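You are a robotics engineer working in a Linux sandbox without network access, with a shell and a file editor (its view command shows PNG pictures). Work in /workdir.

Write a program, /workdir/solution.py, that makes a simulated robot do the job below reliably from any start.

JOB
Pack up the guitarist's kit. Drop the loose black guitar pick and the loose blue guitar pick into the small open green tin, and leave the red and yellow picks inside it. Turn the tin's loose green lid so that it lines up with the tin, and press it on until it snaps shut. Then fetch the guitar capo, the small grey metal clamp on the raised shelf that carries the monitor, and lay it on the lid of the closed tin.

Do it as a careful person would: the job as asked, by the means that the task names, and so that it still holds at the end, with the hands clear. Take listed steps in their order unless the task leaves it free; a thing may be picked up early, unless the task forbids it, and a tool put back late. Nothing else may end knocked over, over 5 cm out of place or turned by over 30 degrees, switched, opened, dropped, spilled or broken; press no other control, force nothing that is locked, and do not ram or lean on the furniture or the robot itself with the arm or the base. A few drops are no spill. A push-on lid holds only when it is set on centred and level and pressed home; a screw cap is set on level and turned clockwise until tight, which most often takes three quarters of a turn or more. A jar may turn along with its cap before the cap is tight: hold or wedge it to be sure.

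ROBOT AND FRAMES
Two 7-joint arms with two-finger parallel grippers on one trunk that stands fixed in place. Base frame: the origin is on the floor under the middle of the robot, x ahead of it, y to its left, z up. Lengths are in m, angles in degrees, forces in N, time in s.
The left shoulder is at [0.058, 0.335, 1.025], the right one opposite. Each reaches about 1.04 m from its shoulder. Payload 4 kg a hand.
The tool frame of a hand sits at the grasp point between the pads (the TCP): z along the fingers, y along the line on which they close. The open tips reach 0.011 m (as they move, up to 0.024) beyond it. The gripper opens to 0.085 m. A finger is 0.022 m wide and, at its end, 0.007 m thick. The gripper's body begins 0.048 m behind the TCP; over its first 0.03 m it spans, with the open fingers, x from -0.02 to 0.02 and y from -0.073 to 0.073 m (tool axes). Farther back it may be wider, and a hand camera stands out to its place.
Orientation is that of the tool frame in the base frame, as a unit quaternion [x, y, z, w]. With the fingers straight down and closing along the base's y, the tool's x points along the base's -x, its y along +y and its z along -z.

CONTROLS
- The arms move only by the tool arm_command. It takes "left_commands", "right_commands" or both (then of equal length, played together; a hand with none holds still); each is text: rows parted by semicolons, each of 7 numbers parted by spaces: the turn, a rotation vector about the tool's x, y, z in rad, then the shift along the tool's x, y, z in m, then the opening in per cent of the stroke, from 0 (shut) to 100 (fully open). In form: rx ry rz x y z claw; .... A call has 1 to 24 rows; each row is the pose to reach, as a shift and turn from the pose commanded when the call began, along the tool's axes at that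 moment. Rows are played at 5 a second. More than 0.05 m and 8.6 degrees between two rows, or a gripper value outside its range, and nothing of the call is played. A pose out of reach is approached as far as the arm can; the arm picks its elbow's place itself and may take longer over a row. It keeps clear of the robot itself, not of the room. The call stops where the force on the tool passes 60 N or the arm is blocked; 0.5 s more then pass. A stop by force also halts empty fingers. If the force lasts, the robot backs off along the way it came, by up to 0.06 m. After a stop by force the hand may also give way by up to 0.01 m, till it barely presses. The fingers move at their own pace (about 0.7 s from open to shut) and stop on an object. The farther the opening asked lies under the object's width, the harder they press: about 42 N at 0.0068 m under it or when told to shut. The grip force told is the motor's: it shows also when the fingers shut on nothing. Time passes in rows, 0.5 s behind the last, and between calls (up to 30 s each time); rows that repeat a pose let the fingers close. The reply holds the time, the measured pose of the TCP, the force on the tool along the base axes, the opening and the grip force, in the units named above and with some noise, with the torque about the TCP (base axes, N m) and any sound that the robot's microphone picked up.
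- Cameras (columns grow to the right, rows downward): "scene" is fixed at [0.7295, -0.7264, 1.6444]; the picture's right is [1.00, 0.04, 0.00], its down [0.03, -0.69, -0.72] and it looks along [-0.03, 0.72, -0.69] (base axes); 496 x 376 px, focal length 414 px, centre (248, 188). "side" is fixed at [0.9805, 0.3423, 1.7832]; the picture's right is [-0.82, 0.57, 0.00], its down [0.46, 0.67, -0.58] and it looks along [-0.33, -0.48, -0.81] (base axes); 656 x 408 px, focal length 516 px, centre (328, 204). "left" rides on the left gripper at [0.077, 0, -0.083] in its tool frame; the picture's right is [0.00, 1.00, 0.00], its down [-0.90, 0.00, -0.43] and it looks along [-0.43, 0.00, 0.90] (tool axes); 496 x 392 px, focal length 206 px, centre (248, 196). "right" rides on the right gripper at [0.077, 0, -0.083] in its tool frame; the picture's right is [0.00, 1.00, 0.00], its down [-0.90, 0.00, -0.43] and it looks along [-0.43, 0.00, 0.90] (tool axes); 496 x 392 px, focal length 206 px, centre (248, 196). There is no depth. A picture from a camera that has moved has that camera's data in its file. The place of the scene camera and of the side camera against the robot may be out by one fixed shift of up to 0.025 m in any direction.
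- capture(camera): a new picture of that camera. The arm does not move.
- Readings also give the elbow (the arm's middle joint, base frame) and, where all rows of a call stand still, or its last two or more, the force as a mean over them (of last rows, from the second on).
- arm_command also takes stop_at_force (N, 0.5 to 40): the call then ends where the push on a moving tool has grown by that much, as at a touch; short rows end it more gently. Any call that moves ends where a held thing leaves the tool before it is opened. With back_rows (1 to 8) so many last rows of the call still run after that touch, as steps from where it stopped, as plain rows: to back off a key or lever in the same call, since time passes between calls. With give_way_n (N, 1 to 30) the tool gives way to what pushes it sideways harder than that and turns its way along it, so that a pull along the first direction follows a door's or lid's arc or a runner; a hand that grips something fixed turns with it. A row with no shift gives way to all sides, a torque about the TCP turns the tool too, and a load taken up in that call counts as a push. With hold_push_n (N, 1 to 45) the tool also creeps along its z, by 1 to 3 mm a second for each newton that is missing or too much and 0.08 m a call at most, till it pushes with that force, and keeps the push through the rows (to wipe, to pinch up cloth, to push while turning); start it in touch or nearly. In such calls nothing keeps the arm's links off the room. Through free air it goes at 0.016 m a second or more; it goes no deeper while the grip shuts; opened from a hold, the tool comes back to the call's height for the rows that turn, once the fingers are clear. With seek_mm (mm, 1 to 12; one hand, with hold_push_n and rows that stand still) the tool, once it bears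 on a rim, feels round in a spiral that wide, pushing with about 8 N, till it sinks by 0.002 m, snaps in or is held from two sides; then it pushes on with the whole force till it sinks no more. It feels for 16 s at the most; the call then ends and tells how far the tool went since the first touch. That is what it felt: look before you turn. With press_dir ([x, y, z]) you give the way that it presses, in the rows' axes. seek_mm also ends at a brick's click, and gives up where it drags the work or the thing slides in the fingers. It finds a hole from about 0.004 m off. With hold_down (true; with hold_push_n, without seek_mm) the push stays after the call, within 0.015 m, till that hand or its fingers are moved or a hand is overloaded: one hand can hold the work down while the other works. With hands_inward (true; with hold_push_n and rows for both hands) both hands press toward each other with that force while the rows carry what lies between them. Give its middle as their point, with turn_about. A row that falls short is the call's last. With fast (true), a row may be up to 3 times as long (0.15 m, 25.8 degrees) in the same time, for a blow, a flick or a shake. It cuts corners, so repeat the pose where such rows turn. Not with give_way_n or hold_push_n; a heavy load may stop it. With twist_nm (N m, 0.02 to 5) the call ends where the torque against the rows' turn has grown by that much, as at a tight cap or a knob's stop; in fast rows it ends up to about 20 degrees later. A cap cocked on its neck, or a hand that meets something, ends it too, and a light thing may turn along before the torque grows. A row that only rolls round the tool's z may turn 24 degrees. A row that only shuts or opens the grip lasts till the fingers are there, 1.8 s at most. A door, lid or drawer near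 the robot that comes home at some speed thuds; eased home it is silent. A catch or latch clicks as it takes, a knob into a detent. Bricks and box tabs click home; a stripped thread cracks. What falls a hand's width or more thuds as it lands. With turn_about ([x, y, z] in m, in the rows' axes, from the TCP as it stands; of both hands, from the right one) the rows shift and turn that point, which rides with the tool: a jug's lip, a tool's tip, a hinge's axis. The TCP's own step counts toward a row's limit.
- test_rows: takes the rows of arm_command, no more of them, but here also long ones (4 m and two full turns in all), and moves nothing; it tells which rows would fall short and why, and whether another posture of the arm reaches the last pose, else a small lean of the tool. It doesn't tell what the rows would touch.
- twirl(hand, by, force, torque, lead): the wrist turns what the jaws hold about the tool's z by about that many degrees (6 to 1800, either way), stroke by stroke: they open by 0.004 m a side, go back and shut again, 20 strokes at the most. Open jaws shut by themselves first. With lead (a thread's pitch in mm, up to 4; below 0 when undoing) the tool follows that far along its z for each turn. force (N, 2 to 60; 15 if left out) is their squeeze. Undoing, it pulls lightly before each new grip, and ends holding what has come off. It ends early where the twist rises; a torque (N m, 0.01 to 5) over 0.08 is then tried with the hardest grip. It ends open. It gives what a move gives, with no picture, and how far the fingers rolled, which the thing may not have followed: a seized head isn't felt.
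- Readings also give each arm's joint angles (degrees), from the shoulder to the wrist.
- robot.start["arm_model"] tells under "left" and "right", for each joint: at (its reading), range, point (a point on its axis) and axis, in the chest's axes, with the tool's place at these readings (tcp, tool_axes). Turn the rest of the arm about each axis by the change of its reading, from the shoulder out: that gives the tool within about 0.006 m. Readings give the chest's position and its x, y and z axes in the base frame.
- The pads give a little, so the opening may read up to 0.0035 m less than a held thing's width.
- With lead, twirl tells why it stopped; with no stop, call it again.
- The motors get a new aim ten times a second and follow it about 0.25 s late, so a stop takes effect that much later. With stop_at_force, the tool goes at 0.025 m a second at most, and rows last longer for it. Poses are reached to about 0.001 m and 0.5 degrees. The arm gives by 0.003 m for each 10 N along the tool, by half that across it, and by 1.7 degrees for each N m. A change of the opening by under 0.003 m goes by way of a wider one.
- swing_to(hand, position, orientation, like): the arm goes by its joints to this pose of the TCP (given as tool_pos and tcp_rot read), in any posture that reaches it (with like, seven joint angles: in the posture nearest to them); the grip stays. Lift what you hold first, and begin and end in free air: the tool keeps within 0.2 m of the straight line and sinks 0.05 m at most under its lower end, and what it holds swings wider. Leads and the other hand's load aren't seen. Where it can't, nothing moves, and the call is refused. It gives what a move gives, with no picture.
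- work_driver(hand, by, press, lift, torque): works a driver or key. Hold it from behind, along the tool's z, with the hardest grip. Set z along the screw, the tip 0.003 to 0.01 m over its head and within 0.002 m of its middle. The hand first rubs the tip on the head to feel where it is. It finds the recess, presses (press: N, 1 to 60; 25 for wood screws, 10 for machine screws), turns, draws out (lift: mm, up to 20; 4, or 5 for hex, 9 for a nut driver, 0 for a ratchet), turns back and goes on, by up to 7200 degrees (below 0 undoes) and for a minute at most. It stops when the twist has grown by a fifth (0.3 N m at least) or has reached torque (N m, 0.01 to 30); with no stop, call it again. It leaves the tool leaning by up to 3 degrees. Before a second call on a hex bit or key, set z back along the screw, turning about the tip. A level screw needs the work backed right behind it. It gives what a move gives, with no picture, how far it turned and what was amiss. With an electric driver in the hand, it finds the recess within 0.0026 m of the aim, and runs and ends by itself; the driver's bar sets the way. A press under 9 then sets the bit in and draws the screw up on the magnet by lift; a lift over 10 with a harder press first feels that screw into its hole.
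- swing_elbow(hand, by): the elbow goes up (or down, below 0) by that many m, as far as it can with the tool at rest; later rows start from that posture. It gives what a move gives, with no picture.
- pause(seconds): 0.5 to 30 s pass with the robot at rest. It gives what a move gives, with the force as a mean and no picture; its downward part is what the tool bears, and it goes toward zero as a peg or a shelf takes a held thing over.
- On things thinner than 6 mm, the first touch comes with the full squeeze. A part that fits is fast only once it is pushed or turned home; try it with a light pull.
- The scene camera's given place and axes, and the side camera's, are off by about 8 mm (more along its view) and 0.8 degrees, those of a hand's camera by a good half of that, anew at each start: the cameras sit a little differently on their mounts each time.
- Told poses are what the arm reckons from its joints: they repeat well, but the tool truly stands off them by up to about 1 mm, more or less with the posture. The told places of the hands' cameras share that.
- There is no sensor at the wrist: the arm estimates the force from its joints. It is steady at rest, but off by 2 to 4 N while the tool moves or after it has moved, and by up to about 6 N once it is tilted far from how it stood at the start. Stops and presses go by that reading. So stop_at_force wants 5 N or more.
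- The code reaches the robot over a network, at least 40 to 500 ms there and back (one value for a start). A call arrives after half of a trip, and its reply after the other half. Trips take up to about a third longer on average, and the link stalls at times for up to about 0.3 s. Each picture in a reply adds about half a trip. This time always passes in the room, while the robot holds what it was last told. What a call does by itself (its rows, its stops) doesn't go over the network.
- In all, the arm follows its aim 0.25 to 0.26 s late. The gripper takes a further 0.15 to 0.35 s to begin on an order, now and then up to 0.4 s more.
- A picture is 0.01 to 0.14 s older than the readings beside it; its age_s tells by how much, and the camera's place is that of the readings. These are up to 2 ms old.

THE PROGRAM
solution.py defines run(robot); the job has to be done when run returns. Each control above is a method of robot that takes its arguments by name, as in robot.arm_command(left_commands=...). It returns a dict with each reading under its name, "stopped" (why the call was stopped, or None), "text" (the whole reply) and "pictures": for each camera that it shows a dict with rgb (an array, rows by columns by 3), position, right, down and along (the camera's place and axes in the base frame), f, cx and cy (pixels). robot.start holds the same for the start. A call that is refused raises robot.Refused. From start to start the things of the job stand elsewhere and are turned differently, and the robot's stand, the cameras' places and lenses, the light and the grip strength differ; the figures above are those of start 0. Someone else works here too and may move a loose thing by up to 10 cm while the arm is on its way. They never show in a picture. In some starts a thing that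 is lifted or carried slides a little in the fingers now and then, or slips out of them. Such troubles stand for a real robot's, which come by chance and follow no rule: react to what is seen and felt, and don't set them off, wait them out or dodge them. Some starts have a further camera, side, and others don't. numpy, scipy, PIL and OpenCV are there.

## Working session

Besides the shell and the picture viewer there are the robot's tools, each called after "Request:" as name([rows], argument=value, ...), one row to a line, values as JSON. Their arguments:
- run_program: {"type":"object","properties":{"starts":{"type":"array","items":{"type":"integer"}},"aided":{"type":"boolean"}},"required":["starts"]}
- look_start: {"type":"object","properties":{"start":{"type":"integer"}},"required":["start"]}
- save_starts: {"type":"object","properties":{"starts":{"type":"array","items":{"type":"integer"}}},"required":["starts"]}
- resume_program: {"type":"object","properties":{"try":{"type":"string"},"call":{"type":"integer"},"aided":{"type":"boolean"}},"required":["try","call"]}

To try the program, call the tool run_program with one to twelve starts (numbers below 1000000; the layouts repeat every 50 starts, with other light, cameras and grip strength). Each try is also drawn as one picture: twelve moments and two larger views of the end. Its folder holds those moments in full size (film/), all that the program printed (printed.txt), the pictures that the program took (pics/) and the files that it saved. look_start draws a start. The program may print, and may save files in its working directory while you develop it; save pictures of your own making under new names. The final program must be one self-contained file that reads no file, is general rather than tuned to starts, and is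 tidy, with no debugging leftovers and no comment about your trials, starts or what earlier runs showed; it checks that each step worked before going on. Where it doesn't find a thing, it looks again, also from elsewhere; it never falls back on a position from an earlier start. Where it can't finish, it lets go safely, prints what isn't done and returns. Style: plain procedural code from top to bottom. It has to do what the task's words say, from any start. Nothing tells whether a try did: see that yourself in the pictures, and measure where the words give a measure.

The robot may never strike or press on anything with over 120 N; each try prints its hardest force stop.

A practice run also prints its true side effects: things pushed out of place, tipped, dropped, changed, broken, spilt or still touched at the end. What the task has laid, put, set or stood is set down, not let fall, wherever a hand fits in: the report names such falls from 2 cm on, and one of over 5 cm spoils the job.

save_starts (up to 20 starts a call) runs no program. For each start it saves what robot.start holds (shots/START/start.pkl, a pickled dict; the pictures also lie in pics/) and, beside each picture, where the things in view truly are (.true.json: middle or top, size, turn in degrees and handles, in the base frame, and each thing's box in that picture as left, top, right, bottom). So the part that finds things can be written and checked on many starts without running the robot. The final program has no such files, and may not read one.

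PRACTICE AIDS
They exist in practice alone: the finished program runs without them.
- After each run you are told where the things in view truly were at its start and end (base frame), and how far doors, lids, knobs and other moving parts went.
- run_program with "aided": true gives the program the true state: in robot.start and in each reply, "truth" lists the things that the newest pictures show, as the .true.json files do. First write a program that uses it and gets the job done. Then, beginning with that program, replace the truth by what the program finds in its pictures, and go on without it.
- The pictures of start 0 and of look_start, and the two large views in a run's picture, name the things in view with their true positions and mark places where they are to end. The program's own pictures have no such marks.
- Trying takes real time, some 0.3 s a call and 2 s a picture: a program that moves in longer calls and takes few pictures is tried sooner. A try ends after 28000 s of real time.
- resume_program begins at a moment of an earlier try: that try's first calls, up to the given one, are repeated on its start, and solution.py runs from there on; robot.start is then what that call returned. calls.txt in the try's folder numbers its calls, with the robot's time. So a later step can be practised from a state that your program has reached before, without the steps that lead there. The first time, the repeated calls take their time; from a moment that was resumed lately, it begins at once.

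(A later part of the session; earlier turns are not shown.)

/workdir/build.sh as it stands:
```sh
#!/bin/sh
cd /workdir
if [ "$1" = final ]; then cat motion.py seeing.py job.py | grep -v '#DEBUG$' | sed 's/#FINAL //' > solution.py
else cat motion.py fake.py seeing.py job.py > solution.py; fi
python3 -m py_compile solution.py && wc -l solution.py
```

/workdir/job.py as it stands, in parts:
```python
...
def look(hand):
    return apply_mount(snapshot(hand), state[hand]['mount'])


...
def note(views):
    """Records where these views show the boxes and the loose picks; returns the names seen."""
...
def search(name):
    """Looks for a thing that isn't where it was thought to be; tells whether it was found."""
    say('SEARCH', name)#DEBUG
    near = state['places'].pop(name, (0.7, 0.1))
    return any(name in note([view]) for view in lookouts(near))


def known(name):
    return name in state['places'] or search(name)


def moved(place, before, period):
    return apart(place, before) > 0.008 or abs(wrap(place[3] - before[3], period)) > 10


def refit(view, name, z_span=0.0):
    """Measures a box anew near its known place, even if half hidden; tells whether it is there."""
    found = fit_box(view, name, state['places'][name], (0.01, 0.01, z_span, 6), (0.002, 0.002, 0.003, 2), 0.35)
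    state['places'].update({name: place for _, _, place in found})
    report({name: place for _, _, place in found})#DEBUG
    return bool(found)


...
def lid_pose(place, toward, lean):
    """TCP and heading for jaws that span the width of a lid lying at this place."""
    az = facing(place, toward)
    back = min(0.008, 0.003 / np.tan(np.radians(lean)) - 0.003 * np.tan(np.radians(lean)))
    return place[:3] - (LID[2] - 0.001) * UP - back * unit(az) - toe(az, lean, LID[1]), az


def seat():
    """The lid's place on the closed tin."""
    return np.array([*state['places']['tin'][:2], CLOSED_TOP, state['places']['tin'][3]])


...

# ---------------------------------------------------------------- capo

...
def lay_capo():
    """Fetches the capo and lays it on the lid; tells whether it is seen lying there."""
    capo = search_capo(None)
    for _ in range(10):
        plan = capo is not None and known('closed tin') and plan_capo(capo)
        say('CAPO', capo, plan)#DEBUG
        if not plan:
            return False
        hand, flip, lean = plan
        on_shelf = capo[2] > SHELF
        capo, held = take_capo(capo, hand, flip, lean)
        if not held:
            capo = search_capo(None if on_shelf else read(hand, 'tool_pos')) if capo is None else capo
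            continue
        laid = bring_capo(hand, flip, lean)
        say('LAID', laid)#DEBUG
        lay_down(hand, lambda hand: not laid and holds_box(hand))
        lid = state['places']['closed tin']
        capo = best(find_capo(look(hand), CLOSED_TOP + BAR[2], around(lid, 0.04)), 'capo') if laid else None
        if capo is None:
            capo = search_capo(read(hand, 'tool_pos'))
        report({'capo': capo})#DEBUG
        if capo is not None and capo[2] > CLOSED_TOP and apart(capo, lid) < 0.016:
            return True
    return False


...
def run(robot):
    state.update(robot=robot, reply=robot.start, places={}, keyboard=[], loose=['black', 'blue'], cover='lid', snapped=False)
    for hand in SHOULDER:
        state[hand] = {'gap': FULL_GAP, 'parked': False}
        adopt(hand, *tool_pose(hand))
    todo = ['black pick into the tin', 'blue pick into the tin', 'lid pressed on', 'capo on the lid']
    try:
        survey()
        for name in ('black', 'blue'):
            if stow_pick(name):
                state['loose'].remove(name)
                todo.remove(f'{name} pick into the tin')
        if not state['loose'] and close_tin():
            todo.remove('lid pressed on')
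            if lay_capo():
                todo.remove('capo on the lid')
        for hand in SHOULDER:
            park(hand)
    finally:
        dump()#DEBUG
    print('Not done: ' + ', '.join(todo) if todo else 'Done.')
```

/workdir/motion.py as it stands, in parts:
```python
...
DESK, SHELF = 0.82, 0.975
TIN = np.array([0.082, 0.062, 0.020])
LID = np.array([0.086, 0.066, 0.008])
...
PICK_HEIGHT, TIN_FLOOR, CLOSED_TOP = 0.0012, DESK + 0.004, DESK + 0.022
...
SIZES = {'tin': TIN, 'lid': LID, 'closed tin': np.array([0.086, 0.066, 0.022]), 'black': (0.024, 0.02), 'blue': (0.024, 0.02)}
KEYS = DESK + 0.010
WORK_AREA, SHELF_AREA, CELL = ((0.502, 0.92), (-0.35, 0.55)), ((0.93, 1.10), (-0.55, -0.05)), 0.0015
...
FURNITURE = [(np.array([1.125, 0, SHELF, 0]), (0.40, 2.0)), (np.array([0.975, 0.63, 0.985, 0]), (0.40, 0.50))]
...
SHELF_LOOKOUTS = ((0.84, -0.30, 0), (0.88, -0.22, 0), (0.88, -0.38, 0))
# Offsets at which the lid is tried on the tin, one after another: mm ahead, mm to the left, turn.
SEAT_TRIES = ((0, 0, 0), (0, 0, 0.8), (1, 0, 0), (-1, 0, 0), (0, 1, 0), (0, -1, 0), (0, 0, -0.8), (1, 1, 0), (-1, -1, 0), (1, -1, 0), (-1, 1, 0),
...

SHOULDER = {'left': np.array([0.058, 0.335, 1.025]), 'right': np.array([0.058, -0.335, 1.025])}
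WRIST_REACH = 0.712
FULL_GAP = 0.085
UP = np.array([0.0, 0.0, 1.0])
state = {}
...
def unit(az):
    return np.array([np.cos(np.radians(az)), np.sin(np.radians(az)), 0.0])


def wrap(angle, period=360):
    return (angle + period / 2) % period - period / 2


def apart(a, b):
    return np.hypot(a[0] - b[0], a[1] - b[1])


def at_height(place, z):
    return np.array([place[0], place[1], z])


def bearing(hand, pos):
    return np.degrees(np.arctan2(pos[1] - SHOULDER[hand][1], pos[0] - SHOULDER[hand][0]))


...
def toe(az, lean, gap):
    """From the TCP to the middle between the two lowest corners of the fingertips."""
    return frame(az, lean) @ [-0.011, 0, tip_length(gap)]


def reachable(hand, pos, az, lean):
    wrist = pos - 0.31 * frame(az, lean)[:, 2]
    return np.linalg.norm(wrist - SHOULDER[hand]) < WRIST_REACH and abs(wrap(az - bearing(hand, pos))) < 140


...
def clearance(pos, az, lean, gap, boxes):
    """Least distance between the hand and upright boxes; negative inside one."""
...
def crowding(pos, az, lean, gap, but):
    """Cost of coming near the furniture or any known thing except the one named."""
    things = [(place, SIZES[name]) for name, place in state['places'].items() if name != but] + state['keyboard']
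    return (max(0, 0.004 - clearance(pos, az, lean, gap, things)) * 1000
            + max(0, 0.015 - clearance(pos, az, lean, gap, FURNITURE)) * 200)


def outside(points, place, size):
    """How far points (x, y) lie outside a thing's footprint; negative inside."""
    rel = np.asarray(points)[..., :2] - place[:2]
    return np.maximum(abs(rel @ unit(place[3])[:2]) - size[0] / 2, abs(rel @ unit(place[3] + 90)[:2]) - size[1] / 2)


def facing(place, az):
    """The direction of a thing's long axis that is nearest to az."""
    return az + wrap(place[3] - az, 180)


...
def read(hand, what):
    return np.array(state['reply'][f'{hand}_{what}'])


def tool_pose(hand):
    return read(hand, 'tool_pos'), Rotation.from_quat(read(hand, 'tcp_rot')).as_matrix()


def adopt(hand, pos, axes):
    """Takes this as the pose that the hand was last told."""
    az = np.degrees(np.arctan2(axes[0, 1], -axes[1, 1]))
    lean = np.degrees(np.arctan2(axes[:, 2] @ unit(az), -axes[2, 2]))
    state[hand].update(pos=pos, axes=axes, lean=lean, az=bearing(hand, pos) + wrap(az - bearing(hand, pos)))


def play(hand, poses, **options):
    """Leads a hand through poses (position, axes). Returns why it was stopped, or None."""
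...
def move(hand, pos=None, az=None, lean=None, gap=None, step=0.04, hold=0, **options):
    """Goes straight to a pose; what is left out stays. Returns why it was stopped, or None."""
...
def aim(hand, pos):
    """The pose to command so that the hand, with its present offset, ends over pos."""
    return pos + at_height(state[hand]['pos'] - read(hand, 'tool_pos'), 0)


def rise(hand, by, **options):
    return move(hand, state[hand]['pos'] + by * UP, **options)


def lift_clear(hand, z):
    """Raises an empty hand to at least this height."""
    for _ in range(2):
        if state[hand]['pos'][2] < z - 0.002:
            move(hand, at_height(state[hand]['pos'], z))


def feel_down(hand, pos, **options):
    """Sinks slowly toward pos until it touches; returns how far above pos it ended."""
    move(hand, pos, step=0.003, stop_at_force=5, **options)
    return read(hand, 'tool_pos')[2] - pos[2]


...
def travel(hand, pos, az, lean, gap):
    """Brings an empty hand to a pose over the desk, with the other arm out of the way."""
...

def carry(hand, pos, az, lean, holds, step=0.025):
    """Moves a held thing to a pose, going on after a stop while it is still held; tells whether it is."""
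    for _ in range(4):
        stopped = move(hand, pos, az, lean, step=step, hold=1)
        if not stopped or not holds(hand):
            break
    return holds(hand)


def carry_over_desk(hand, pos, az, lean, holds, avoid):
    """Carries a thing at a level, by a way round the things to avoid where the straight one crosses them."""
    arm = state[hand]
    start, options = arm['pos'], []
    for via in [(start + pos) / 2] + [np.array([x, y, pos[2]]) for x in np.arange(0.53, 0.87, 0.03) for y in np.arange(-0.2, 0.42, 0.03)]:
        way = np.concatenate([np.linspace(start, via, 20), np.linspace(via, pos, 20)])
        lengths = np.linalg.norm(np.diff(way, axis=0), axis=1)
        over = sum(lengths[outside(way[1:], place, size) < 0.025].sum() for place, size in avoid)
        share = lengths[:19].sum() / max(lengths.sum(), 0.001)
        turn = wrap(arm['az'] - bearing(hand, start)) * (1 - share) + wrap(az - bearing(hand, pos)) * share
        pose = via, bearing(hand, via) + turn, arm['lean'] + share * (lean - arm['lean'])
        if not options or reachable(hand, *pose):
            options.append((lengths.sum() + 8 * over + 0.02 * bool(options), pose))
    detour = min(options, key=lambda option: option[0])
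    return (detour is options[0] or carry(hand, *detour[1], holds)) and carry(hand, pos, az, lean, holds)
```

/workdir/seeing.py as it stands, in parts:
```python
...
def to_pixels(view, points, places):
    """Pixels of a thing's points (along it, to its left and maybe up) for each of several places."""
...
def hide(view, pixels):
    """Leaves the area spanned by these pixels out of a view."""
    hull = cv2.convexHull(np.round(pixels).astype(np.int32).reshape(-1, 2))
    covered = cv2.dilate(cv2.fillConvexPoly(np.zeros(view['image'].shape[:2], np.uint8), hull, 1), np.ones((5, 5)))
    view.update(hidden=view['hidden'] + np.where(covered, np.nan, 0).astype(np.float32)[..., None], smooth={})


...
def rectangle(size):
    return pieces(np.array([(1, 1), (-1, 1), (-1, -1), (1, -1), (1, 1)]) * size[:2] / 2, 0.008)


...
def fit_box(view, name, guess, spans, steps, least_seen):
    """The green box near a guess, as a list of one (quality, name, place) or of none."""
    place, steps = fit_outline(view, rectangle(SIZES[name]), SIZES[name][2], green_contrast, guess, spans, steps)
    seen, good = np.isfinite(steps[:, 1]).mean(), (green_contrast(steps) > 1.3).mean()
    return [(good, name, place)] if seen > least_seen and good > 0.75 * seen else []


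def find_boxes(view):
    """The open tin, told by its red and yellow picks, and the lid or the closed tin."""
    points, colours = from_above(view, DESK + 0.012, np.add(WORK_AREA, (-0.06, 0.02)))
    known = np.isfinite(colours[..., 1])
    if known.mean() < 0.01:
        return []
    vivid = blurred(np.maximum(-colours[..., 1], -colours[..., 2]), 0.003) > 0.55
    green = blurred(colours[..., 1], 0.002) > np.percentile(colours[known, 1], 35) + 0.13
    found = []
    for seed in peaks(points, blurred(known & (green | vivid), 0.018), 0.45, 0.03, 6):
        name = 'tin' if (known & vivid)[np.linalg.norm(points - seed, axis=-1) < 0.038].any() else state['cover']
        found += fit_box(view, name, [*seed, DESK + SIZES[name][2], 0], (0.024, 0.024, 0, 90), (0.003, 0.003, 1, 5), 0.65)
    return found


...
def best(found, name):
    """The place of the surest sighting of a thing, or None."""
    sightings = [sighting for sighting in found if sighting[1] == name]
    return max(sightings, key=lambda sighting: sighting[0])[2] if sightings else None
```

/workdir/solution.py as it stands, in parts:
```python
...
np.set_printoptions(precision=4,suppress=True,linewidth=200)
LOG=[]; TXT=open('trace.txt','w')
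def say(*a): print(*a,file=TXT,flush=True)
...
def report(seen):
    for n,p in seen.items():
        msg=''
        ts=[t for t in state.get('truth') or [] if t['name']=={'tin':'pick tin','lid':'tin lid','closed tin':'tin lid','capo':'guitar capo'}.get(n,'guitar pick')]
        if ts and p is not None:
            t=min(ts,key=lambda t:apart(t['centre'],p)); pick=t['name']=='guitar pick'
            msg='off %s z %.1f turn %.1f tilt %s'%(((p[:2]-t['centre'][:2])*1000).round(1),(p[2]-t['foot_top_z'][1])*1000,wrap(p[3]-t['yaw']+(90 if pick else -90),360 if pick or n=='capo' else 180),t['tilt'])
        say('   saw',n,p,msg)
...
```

Request:
resume_program(try="018_start51", call=64, aided=true)

```text
start 51: the program ran to its end; ended at 235 s after 107 calls; force stops 0; side effects: pick tin was pushed out of place; pick tin/cap is still touched; picture: runs/019_start51/film.png
truly, at the start (base frame, m): guitar pick middle [0.621, -0.009, 0.821], turned -82.0 degrees; pick tin middle [0.559, 0.043, 0.83], turned 155.0 degrees; guitar pick middle [0.757, 0.148, 0.821], turned 14.0 degrees; guitar capo middle [0.988, -0.308, 0.987], turned -93.0 degrees; tin lid middle [0.63, 0.2, 0.824], turned -90.0 degrees; guitar pick middle [0.549, 0.026, 0.825], turned -115.0 degrees; guitar pick middle [0.565, 0.059, 0.825], turned -115.0 degrees
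truly, at the end (base frame, m): guitar pick middle [0.587, -0.034, 0.826], turned -143.0 degrees; pick tin middle [0.587, -0.038, 0.83], turned 155.0 degrees; guitar pick middle [0.581, -0.03, 0.826], turned -27.0 degrees; guitar capo middle [0.988, -0.308, 0.987], turned -93.0 degrees; tin lid middle [0.587, -0.038, 0.85], turned 155.0 degrees; guitar pick middle [0.576, -0.051, 0.825], turned -116.0 degrees; guitar pick middle [0.592, -0.018, 0.825], turned -114.0 degrees; ctrl key middle [0.71, -0.128, 0.827], slid to -0.0 (shut 0.0, open 0.002); fn key middle [0.71, -0.154, 0.827], slid to -0.0 (shut 0.0, open 0.002); shift key middle [0.728, -0.135, 0.827], slid to -0.0 (shut 0.0, open 0.002); caps key middle [0.747, -0.131, 0.827], slid to -0.0 (shut 0.0, open 0.002); alt key middle [0.71, -0.177, 0.827], slid to -0.0 (shut 0.0, open 0.002); letter z key middle [0.728, -0.165, 0.827], slid to -0.0 (shut 0.0, open 0.002); letter a key middle [0.747, -0.156, 0.827], slid to -0.0 (shut 0.0, open 0.002); tab key middle [0.765, -0.128, 0.827], slid to -0.0 (shut 0.0, open 0.002); letter x key middle [0.728, -0.183, 0.827], slid to -0.0 (shut 0.0, open 0.002)
truly, parts that move: forward arrow key slides from 0 (shut) to 2 (open) mm: -0 at the start, -0 to -0 on the way, -0 at the end; keypad zero key slides from 0 (shut) to 2 (open) mm: -0 at the start, -0 to -0 on the way, -0 at the end; down arrow key slides from 0 (shut) to 2 (open) mm: -0 at the start, -0 to -0 on the way, -0 at the end; back arrow key slides from 0 (shut) to 2 (open) mm: -0 at the start, -0 to -0 on the way, -0 at the end; keypad dot key slides from 0 (shut) to 2 (open) mm: -0 at the start, -0 to -0 on the way, -0 at the end; second ctrl key slides from 0 (shut) to 2 (open) mm: -0 at the start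, -0 to -0 on the way, -0 at the end; pop filter turns from 0 (shut) to -60 (open) degrees: -0 at the start, -0 to -0 on the way, -0 at the end; second fn key slides from 0 (shut) to 2 (open) mm: -0 at the start, -0 to -0 on the way, -0 at the end
(0, 0, 0) stop False z 0.8440 F -0.8 -> 0.8433 lid (array([ 0.563,  0.036,  0.844, 64.   ]), 0) tin moved [ 2. -5.  0.  0.] False
(2, 0, 0) stop False z 0.8448 F -0.1 -> 0.8437 lid (array([ 0.565,  0.029,  0.844, 64.   ]), 0) tin moved [ 1. -8.  0.  0.] False
(-2, 0, 0) stop False z 0.8452 F 0.2 -> 0.8437 lid (array([ 0.568,  0.026,  0.843, 64.   ]), 0) tin moved [ 2. -4.  0.  0.] False
(0, 2, 0) stop False z 0.8455 F 0.1 -> 0.8437 lid (array([ 0.57 ,  0.019,  0.843, 64.   ]), 0) tin moved [ 3. -6.  0.  0.] False
(0, -2, 0) stop False z 0.8444 F -0.2 -> 0.8432 lid (array([ 0.57 ,  0.016,  0.844, 64.   ]), 0) tin moved [-1. -4.  0.  0.] False
(2, 2, 0) stop False z 0.8440 F 0.6 -> 0.8437 lid (array([ 0.572,  0.007,  0.843, 64.   ]), 0) tin moved [ 3. -9.  0.  0.] False
(-2, -2, 0) stop False z 0.8444 F 1.3 -> 0.8436 lid (array([ 0.572,  0.004,  0.843, 64.   ]), 0) tin moved [ 1. -2.  0.  0.] False
(0, 0, 2) stop False z 0.8439 F 0.6 -> 0.8429 lid (array([ 0.573, -0.001,  0.843, 66.   ]), 0) tin moved [ 2. -5.  0.  2.] False
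(0, 0, -2) stop False z 0.8448 F 0.4 -> 0.8433 lid (array([ 0.574, -0.005,  0.843, 64.   ]), 0) tin moved [ 1. -5.  0. -2.] False
(1.5, -1.5, 1.5) stop False z 0.8450 F -1.0 -> 0.8437 lid (array([ 0.575, -0.011,  0.843, 65.   ]), 0) tin moved [ 0. -6.  0.  2.] False
(-1.5, 1.5, -1.5) stop False z 0.8449 F 0.5 -> 0.8429 lid (array([ 0.579, -0.016,  0.843, 65.   ]), 0) tin moved [ 5. -5.  0. -1.] False
(0, 0, 3.5) stop False z 0.8442 F 1.4 -> 0.8441 lid (array([ 0.581, -0.021,  0.844, 69.   ]), 0) tin moved [ 2. -5.  0.  4.] False
(0, 0, -3.5) stop False z 0.8445 F -0.4 -> 0.8436 lid (array([ 0.583, -0.027,  0.843, 65.   ]), 0) tin moved [ 2. -6.  0. -4.] False
(3, 3, 0) stop False z 0.8449 F -0.1 -> 0.8435 lid (array([ 0.586, -0.036,  0.843, 65.   ]), 0) tin moved [ 3. -9.  0.  0.] False
(-3, -3, 0) stop False z 0.8432 F 0.3 -> 0.8425 lid (array([ 0.587, -0.038,  0.843, 65.   ]), 0) tin moved [ 1. -2.  0.  0.] False
```

```bash
cd /workdir; python3 - <<'E'
j=open('job.py').read()
old=j[j.index("def seat():"):j.index("# ---------------------------------------------------------------- capo")]
new='''def seat(tin):
    """The lid's place on a closed tin."""
    return np.array([tin[0], tin[1], CLOSED_TOP, tin[3]])


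def plan_lid(tin):
    """The hand, the headings at the lid and at a tin standing here, and the lean with which both are reached."""
    lid, options = state['places']['lid'], []
    for hand, lean, flip, tin_flip in itertools.product(SHOULDER, range(12, 53, 5), (0, 180), (0, 180)):
        pos, az = lid_pose(lid, lid[3] + flip, lean)
        end, end_az = lid_pose(seat(tin), tin[3] + tin_flip, lean)
        if reachable(hand, pos + 0.035 * UP, az, lean) and reachable(hand, end + [0.007, 0, 0.02], end_az, lean):
            cost = (crowding(pos, az, lean, 0.078, 'lid') + lean / 30
                    + max(0, 0.015 - clearance(end, end_az, lean, 0.078, FURNITURE)) * 200
                    + (abs(wrap(az - bearing(hand, pos))) + abs(wrap(end_az - bearing(hand, end)))) / 200)
            options.append((cost, hand, az, end_az, lean))
    return min(options)[1:] if options else None


def inspect(hand, name, pos, az, lean):
    """Looks closely at a box from a pose; tells whether it is where it was thought to be."""
    expected = state['places'][name]
    travel(hand, pos, az, lean, FULL_GAP)
    view = look(hand)
    if name not in note([view]) and not refit(view, name):
        search(name)
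        return False
    return not moved(state['places'][name], expected, 180)


def wall_pose(tin, end, flip, lean):
    """TCP and heading for jaws astride one of the tin's end walls."""
    az = tin[3] + flip
    return tin[:3] + end * (TIN[0] / 2 - 0.001) * unit(tin[3]) - 0.009 * UP - toe(az, lean, 0), az


def plan_turning():
    """The least turn and pull that bring the tin's long axis within reach, and the grip on an end wall for it."""
    tin, options = state['places']['tin'], []
    for turn in (sign * size for size in range(7, 23, 3) for sign in (1, -1)):
        change = np.array([-abs(turn) / 1000, 0, 0, turn])
        corners = tin[:2] + change[:2] + rectangle(TIN)[:, 0] @ np.array([unit(tin[3] + turn)[:2], unit(tin[3] + turn + 90)[:2]])
        if abs(state['turned'] + turn) > 23 or not plan_lid(tin + change * (1 - 4 / abs(turn))):
            continue
        squeeze = sum(max(0, 0.003 - outside(corners, *box).min()) for box in state['keyboard'] + [(state['places']['lid'], LID)])
        for hand, end, flip, lean in itertools.product(SHOULDER, (1, -1), (90, -90), range(20, 56, 5)):
            pos, az = wall_pose(tin, end, flip, lean)
            if reachable(hand, pos + 0.03 * UP, az, lean) and reachable(hand, *wall_pose(tin + change, end, flip, lean), lean):
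                options.append((abs(turn) / 10 + lean / 60 + 100 * squeeze + crowding(pos, az, lean, 0.02, 'tin'), turn, hand, end, flip, lean))
    return min(options)[1:] if options else None


def turn_tin(turn, hand, end, flip, lean):
    """Slides the tin round on the desk by its wall."""
    pos, az = wall_pose(state['places']['tin'], end, flip, lean)
    if not inspect(hand, 'tin', pos + 0.04 * UP, az, lean):
        return
    tin = state['places']['tin']
    pos, az = wall_pose(tin, end, flip, lean)
    pos = aim(hand, pos)
    move(hand, pos + 0.03 * UP, az, gap=0.02, hold=2)
    if feel_down(hand, pos) < 0.004:
        move(hand, gap=0, hold=2)
        move(hand, *wall_pose(tin + [-abs(turn) / 1000, 0, 0, turn], end, flip, lean), step=0.003, stop_at_force=10)
        move(hand, gap=0.016, hold=2)
    rise(hand, 0.04)
    inspect(hand, 'tin', state[hand]['pos'], state[hand]['az'], lean)
    state['turned'] += wrap(state['places'].get('tin', tin)[3] - tin[3], 180)


def holds_box(hand):
    """Whether the jaws grip the lid or the capo; the tin is narrower than both."""
    return read(hand, 'finger_force') > 3 and read(hand, 'finger_gap') > 0.0635


def take_lid(hand, az, lean):
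    """Grips the lid across its width and lifts it; tells whether the hand holds it."""
    pos, az = lid_pose(state['places']['lid'], az, lean)
    if not inspect(hand, 'lid', pos + 0.035 * UP, az, lean):
        return False
    pos, az = lid_pose(state['places']['lid'], az, lean)
    pos = aim(hand, pos)
    move(hand, pos + 0.015 * UP, az, gap=0.078, stop_at_force=8)
    if feel_down(hand, pos) > 0.005:
        return False
    move(hand, gap=0.055, hold=2)
    level = lid_pose(seat(state['places']['tin']), az, lean)[0][2] + 0.02
    return holds_box(hand) and carry(hand, at_height(state[hand]['pos'], level), az, lean, holds_box, 0.01)


def held_lid(hand, view):
    """The place of the lid in the fingers, or None."""
    az, lean = state[hand]['az'], state[hand]['lean']
    guess = [*(read(hand, 'tool_pos') - lid_pose(np.array([0, 0, 0, az]), az, lean)[0]), az]
    lid = best(fit_box(view, 'lid', guess, (0.014, 0.014, 0.008, 4), (0.002, 0.002, 0.002, 2), 0.5), 'lid')
    report({'lid': lid})#DEBUG
    return lid


def bring_lid(hand, az, lean):
    """Brings the held lid to just short of the tin and measures both; returns the lid's place, or None."""
    for _ in range(3):
        expected = state['places']['tin']
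        pos, az = lid_pose(seat(expected), az, lean)
        if not reachable(hand, pos + 0.01 * UP, az, lean):
            return None
        back = next((back for back in (0.1, 0.085, 0.07) if free_desk(expected[:3] - back * unit(az))), 0.055)
        if not carry_over_desk(hand, pos + 0.02 * UP - back * unit(az), az, lean, holds_box, state['keyboard']):
            return None
        view = look(hand)
        lid = held_lid(hand, view)
        if lid is None:
            return None
        hide(view, to_pixels(view, rectangle(LID), lid[None]))
        if not refit(view, 'tin') and 'tin' not in note([view]):
            del state['places']['tin']
            return None
        if apart(state['places']['tin'], expected) < 0.004 and abs(wrap(state['places']['tin'][3] - expected[3], 180)) < 3:
            return lid
    return None


def seat_lid(hand, lid):
    """Puts the held lid on: tipped, it hooks a corner over the tin's, draws the tin into line and comes level."""
    arm, tin = state[hand], state['places']['tin']
    az = facing(tin, arm['az'])
    lining_up = Rotation.from_rotvec(np.radians(wrap(tin[3] - lid[3], 180)) * UP)
    grip, axes = lining_up.apply(arm['pos'] - lid[:3]), lining_up.as_matrix() @ arm['axes']
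    ahead, across = unit(az), unit(az + np.copysign(90, wrap(bearing(hand, tin) - az)))
    corner = -LID[0] / 2 * ahead - LID[1] / 2 * across - LID[2] * UP
    slope = np.cross(ahead / LID[0] + across / LID[1], UP) * 0.0065
    poses = []
    for shift, up, tipped in HOOKING:
        tip = Rotation.from_rotvec(tipped * slope)
        point = at_height(tin[:3] + corner, tin[2]) + (shift * (ahead + across) + up * UP) / 1000
        poses.append((point + tip.apply(grip - corner), tip.as_matrix() @ axes))
    if not carry(hand, poses[0][0], az, arm['lean'], holds_box, 0.02):
        return False
    play(hand, poses, stop_at_force=9)
    feel_down(hand, at_height(arm['pos'], CLOSED_TOP - 0.002 + grip[2]))
    tin[:2] += (HOOKING[-1][0] - 1) * (ahead + across)[:2] / 1000
    return holds_box(hand)


def lay_down(hand, holds):
    """Lowers what the hand holds till it rests, lets go and lifts the hand away."""
    if holds(hand):
        feel_down(hand, at_height(state[hand]['pos'], DESK))
    move(hand, gap=min(FULL_GAP, read(hand, 'finger_gap') + 0.016), hold=2)
    lift_clear(hand, DESK + 0.07)


def press_lid(hand):
    """Presses the seated lid home with the shut fingertips on its middle."""
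    az, lean = state[hand]['az'], state[hand]['lean']
    pos = seat(state['places']['tin'])[:3] - toe(az, lean, 0)
    move(hand, gap=0, hold=2)
    move(hand, aim(hand, pos) + 0.012 * UP, az, lean, stop_at_force=8)
    feel_down(hand, at_height(state[hand]['pos'], pos[2] - 0.002))
    for push in (25, 38):
        if not state['snapped']:
            move(hand, hold=7, hold_push_n=push, press_dir=(state[hand]['axes'].T @ -UP).tolist())
    # A push leaves the commanded pose deeper than the measured one, by an amount that only shows in free air.
    rise(hand, 0.05, hold=2)
    adopt(hand, *tool_pose(hand))


def close_tin():
    """Puts the lid on the tin and presses it home; tells whether it snapped and is seen shut."""
    for _ in range(12):
        if not (known('lid') and known('tin')):
            return False
        plan = plan_lid(state['places']['tin'])
        say('LID', plan)#DEBUG
        if plan is None:
            turning = plan_turning()
            say('NUDGE', turning)#DEBUG
            if turning is None:
                return False
            turn_tin(*turning)
            continue
        hand, lid_az, tin_az, lean = plan
        state['snapped'] = False
        lid = bring_lid(hand, tin_az, lean) if take_lid(hand, lid_az, lean) else None
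        if lid is None or not seat_lid(hand, lid):
            lay_down(hand, holds_box)
        else:
            move(hand, gap=0.078, hold=2)
            rise(hand, 0.03)
            if not state['snapped']:
                press_lid(hand)
            say('SNAP', state['snapped'])#DEBUG
        if state['snapped']:
            state.update(cover='closed tin', places={'closed tin': seat(state['places']['tin'])})
            pos, az = lid_pose(state['places']['closed tin'], tin_az, lean)
            inspect(hand, 'closed tin', pos + 0.03 * UP, az, lean)
            return 'closed tin' in state['places']
    return False


'''
j=j.replace(old,new).replace("snapped=False)","snapped=False, turned=0)")
open('job.py','w').write(j)
s=open('motion.py').read()
old=s[s.index("# Offsets at which the lid"):s.index("SHOULDER = ")]
s=s.replace(old,'''# The way of the lid's low corner from the tin's: mm along both walls, mm up, and how far the lid is tipped.
HOOKING = ((-5, 10, 0), (-5, 5, 1), (-5, 0, 1), (-5, -3.5, 1), (-5, -3.5, 1), (-2, -3.5, 1), (1, -3.5, 1), (3.5, -3.5, 1),
           (3.7, -3.5, 0.8), (3.9, -3.5, 0.6), (4.1, -3.5, 0.4), (4.3, -3.5, 0.2), (4.5, -3.5, 0), (4.5, -3.5, 0))

''')
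s=s.replace('''def facing(place, az):''','''def free_desk(point):
    """Whether a thing let go over this point would lie on the desk, beside the keyboard."""
    return point[0] > WORK_AREA[0][0] + 0.015 and all(outside(point, *box) > 0.03 for box in state['keyboard'])


def facing(place, az):''')
open('motion.py','w').write(s)
E
./build.sh; cat > t13.py <<'E'
exec(open('/workdir/solution.py').read().replace("open('trace.txt','w')","open('/dev/null','w')"))
import collections
for h in SHOULDER: state[h]={'parked':False}
state.update(keyboard=[(np.array([0.755,-0.3,KEYS,0]),np.array([0.12,0.38]))],turned=0)
for x in (0.74,0.77,0.80,0.83,0.85):
  for y in (-0.04,0.05,0.15,0.25):
    row=[]
    for a in range(0,180,10):
        tin=np.array([x,y,0.84,a]); state['places']={'tin':tin,'lid':np.array([0.63,0.2,0.828,0])}
        if plan_lid(tin): row.append('  .')
        else:
            p=plan_turning(); row.append('%3d'%p[0] if p else '  X')
    print(x,'%5.2f'%y,''.join(row))
E
time python3 t13.py
```

```text
1118 solution.py
0.74 -0.04   .  .  .  .  .  .  .  .  .  .  .  .  .  .  .  .  .  .
0.74  0.05   .  .  .  .  .  .  .  .  .  .  .  .  .  .  .  .  .  .
0.74  0.15   .  .  .  .  .  .  .  .  .  .  .  .  .  .  .  .  .  .
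0.74  0.25   .  .  .  .  .  .  .  .  .  .  .  .  .  .  .  .  .  .
0.77 -0.04   .  .  .  .  .  .  .  .  . -7  .  .  .  .  .  .  .  .
0.77  0.05   .  .  .  .  .  .  .  .  .  7  .  .  .  .  .  .  .  .
0.77  0.15   .  .  .  .  .  .  .  . -7  7  .  .  .  .  .  .  .  .
0.77  0.25   .  .  .  .  .  .  .  .-13 10  .  .  .  .  .  .  .  .
0.8 -0.04   .  .  .  .  .  .  .  .  .-13  7  .  .  .  .  .  .  .
0.8  0.05   .  .  .  .  .  .  .  . -7 13  .  .  .  .  .  .  .  .
0.8  0.15   .  .  .  .  .  .  .  .-13 13  .  .  .  .  .  .  .  .
0.8  0.25   .  .  .  .  .  .  .-10-19 16  7  .  .  .  .  .  .  .
0.83 -0.04   .  .  .  .  .  .  .  .-10-19 13  .  .  .  .  .  .  .
0.83  0.05   .  .  .  .  .  .  .  .-13 19 10  .  .  .  .  .  .  .
0.83  0.15   .  .  .  .  .  .  .-13-19 19 10  .  .  .  .  .  .  .
0.83  0.25   .  .  .  .  .  . -7-16  X 22 13  .  .  .  .  .  .  .
0.85 -0.04   .  .  .  .  .  .  . -7-16-22 16 10  .  .  .  .  .  .
0.85  0.05   .  .  .  .  .  .  .-10-16 22 13  7  .  .  .  .  .  .
0.85  0.15   .  .  .  .  .  .-10-16  X 22 13  7  .  .  .  .  .  .
0.85  0.25   .  .  .  .  .  .-10-19  X  X 16 10  .  .  .  .  .  .
real	0m18.233s
user	0m18.301s
sys	0m0.060s
```

```bash
cd /workdir; python3 - <<'E'
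j=open('job.py').read()
j=j.replace("change = np.array([-abs(turn) / 1000, 0, 0, turn])","change = np.array([-abs(turn) * PULL, 0, 0, turn])").replace("tin + [-abs(turn) / 1000, 0, 0, turn]","tin + [-abs(turn) * PULL, 0, 0, turn]")
old=j[j.index("def lay_down"):j.index("def press_lid")]
new='''def let_go(hand):
    move(hand, gap=min(FULL_GAP, read(hand, 'finger_gap') + 0.016), hold=2)
    lift_clear(hand, DESK + 0.07)


def set_aside(hand, holds):
    """Lays what the hand still holds on the nearest free part of the desk, and lifts the hand away."""
    arm = state[hand]
    boxes = [place for name, place in state['places'].items() if 'tin' in name]
    spots = [spot for spot in desk_grid(arm['pos'][2]) if free_desk(spot) and all(apart(spot, box) > 0.1 for box in boxes)
             and reachable(hand, spot, arm['az'], arm['lean'])]
    if holds(hand) and spots:
        carry(hand, min(spots, key=lambda spot: apart(spot, arm['pos'])), None, None, holds)
    if holds(hand):
        feel_down(hand, at_height(arm['pos'], DESK))
    let_go(hand)


'''
j=j.replace(old,new)
j=j.replace("            lay_down(hand, holds_box)\n        else:\n            move(hand, gap=0.078","            set_aside(hand, holds_box)\n        else:\n            move(hand, gap=0.078")
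j=j.replace("        lay_down(hand, lambda hand: not laid and holds_box(hand))\n        lid = state['places']['closed tin']\n","""        if laid:
            let_go(hand)
        else:
            set_aside(hand, holds_box)
        lid = state['places']['closed tin']
""")
j=j.replace("""    move(hand, gap=0.055, hold=2)
    level =""","""    move(hand, gap=0.055, hold=2)
    state['lid handled'] = True
    level =""")
j=j.replace("turned=0)","turned=0)\n    state['lid handled'] = False")
open('job.py','w').write(j)
s=open('motion.py').read()
s=s.replace("def free_desk(point):","""def desk_grid(z):
    return [np.array([x, y, z]) for x in np.arange(0.53, 0.87, 0.03) for y in np.arange(-0.2, 0.42, 0.03)]


def free_desk(point):""")
s=s.replace("[(start + pos) / 2] + [np.array([x, y, pos[2]]) for x in np.arange(0.53, 0.87, 0.03) for y in np.arange(-0.2, 0.42, 0.03)]:","[(start + pos) / 2] + desk_grid(pos[2]):")
s=s.replace("# The way of the lid's","# How far a tin that is out of reach is pulled nearer for each degree that it is turned.\nPULL = 0.0015\n# The way of the lid's")
s=s.replace("hold=1)\n\n\n\ndef carry","hold=1)\n\n\ndef carry")
open('motion.py','w').write(s)
v=open('seeing.py').read()
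v=v.replace("""        found += fit_box(view, name, [*seed, DESK + SIZES[name][2], 0], (0.024, 0.024, 0, 90), (0.003, 0.003, 1, 5), 0.65)
    return found
""","""        box = fit_box(view, name, [*seed, DESK + SIZES[name][2], 0], (0.024, 0.024, 0, 90), (0.003, 0.003, 1, 5), 0.65)
        if not box and state['cover'] == 'lid' and state['lid handled']:
            box = fit_box(view, 'lid', [*seed, DESK + 0.021, 0], (0.03, 0.03, 0.007, 90), (0.003, 0.003, 0.007, 5), 0.65)
        found += box
    return found
""")
open('seeing.py','w').write(v)
E
./build.sh; python3 t13.py | grep X
```

```text
1141 solution.py
0.85  0.25   .  .  .  .  .  .-10-19  X  X 16 10  .  .  .  .  .  .
```

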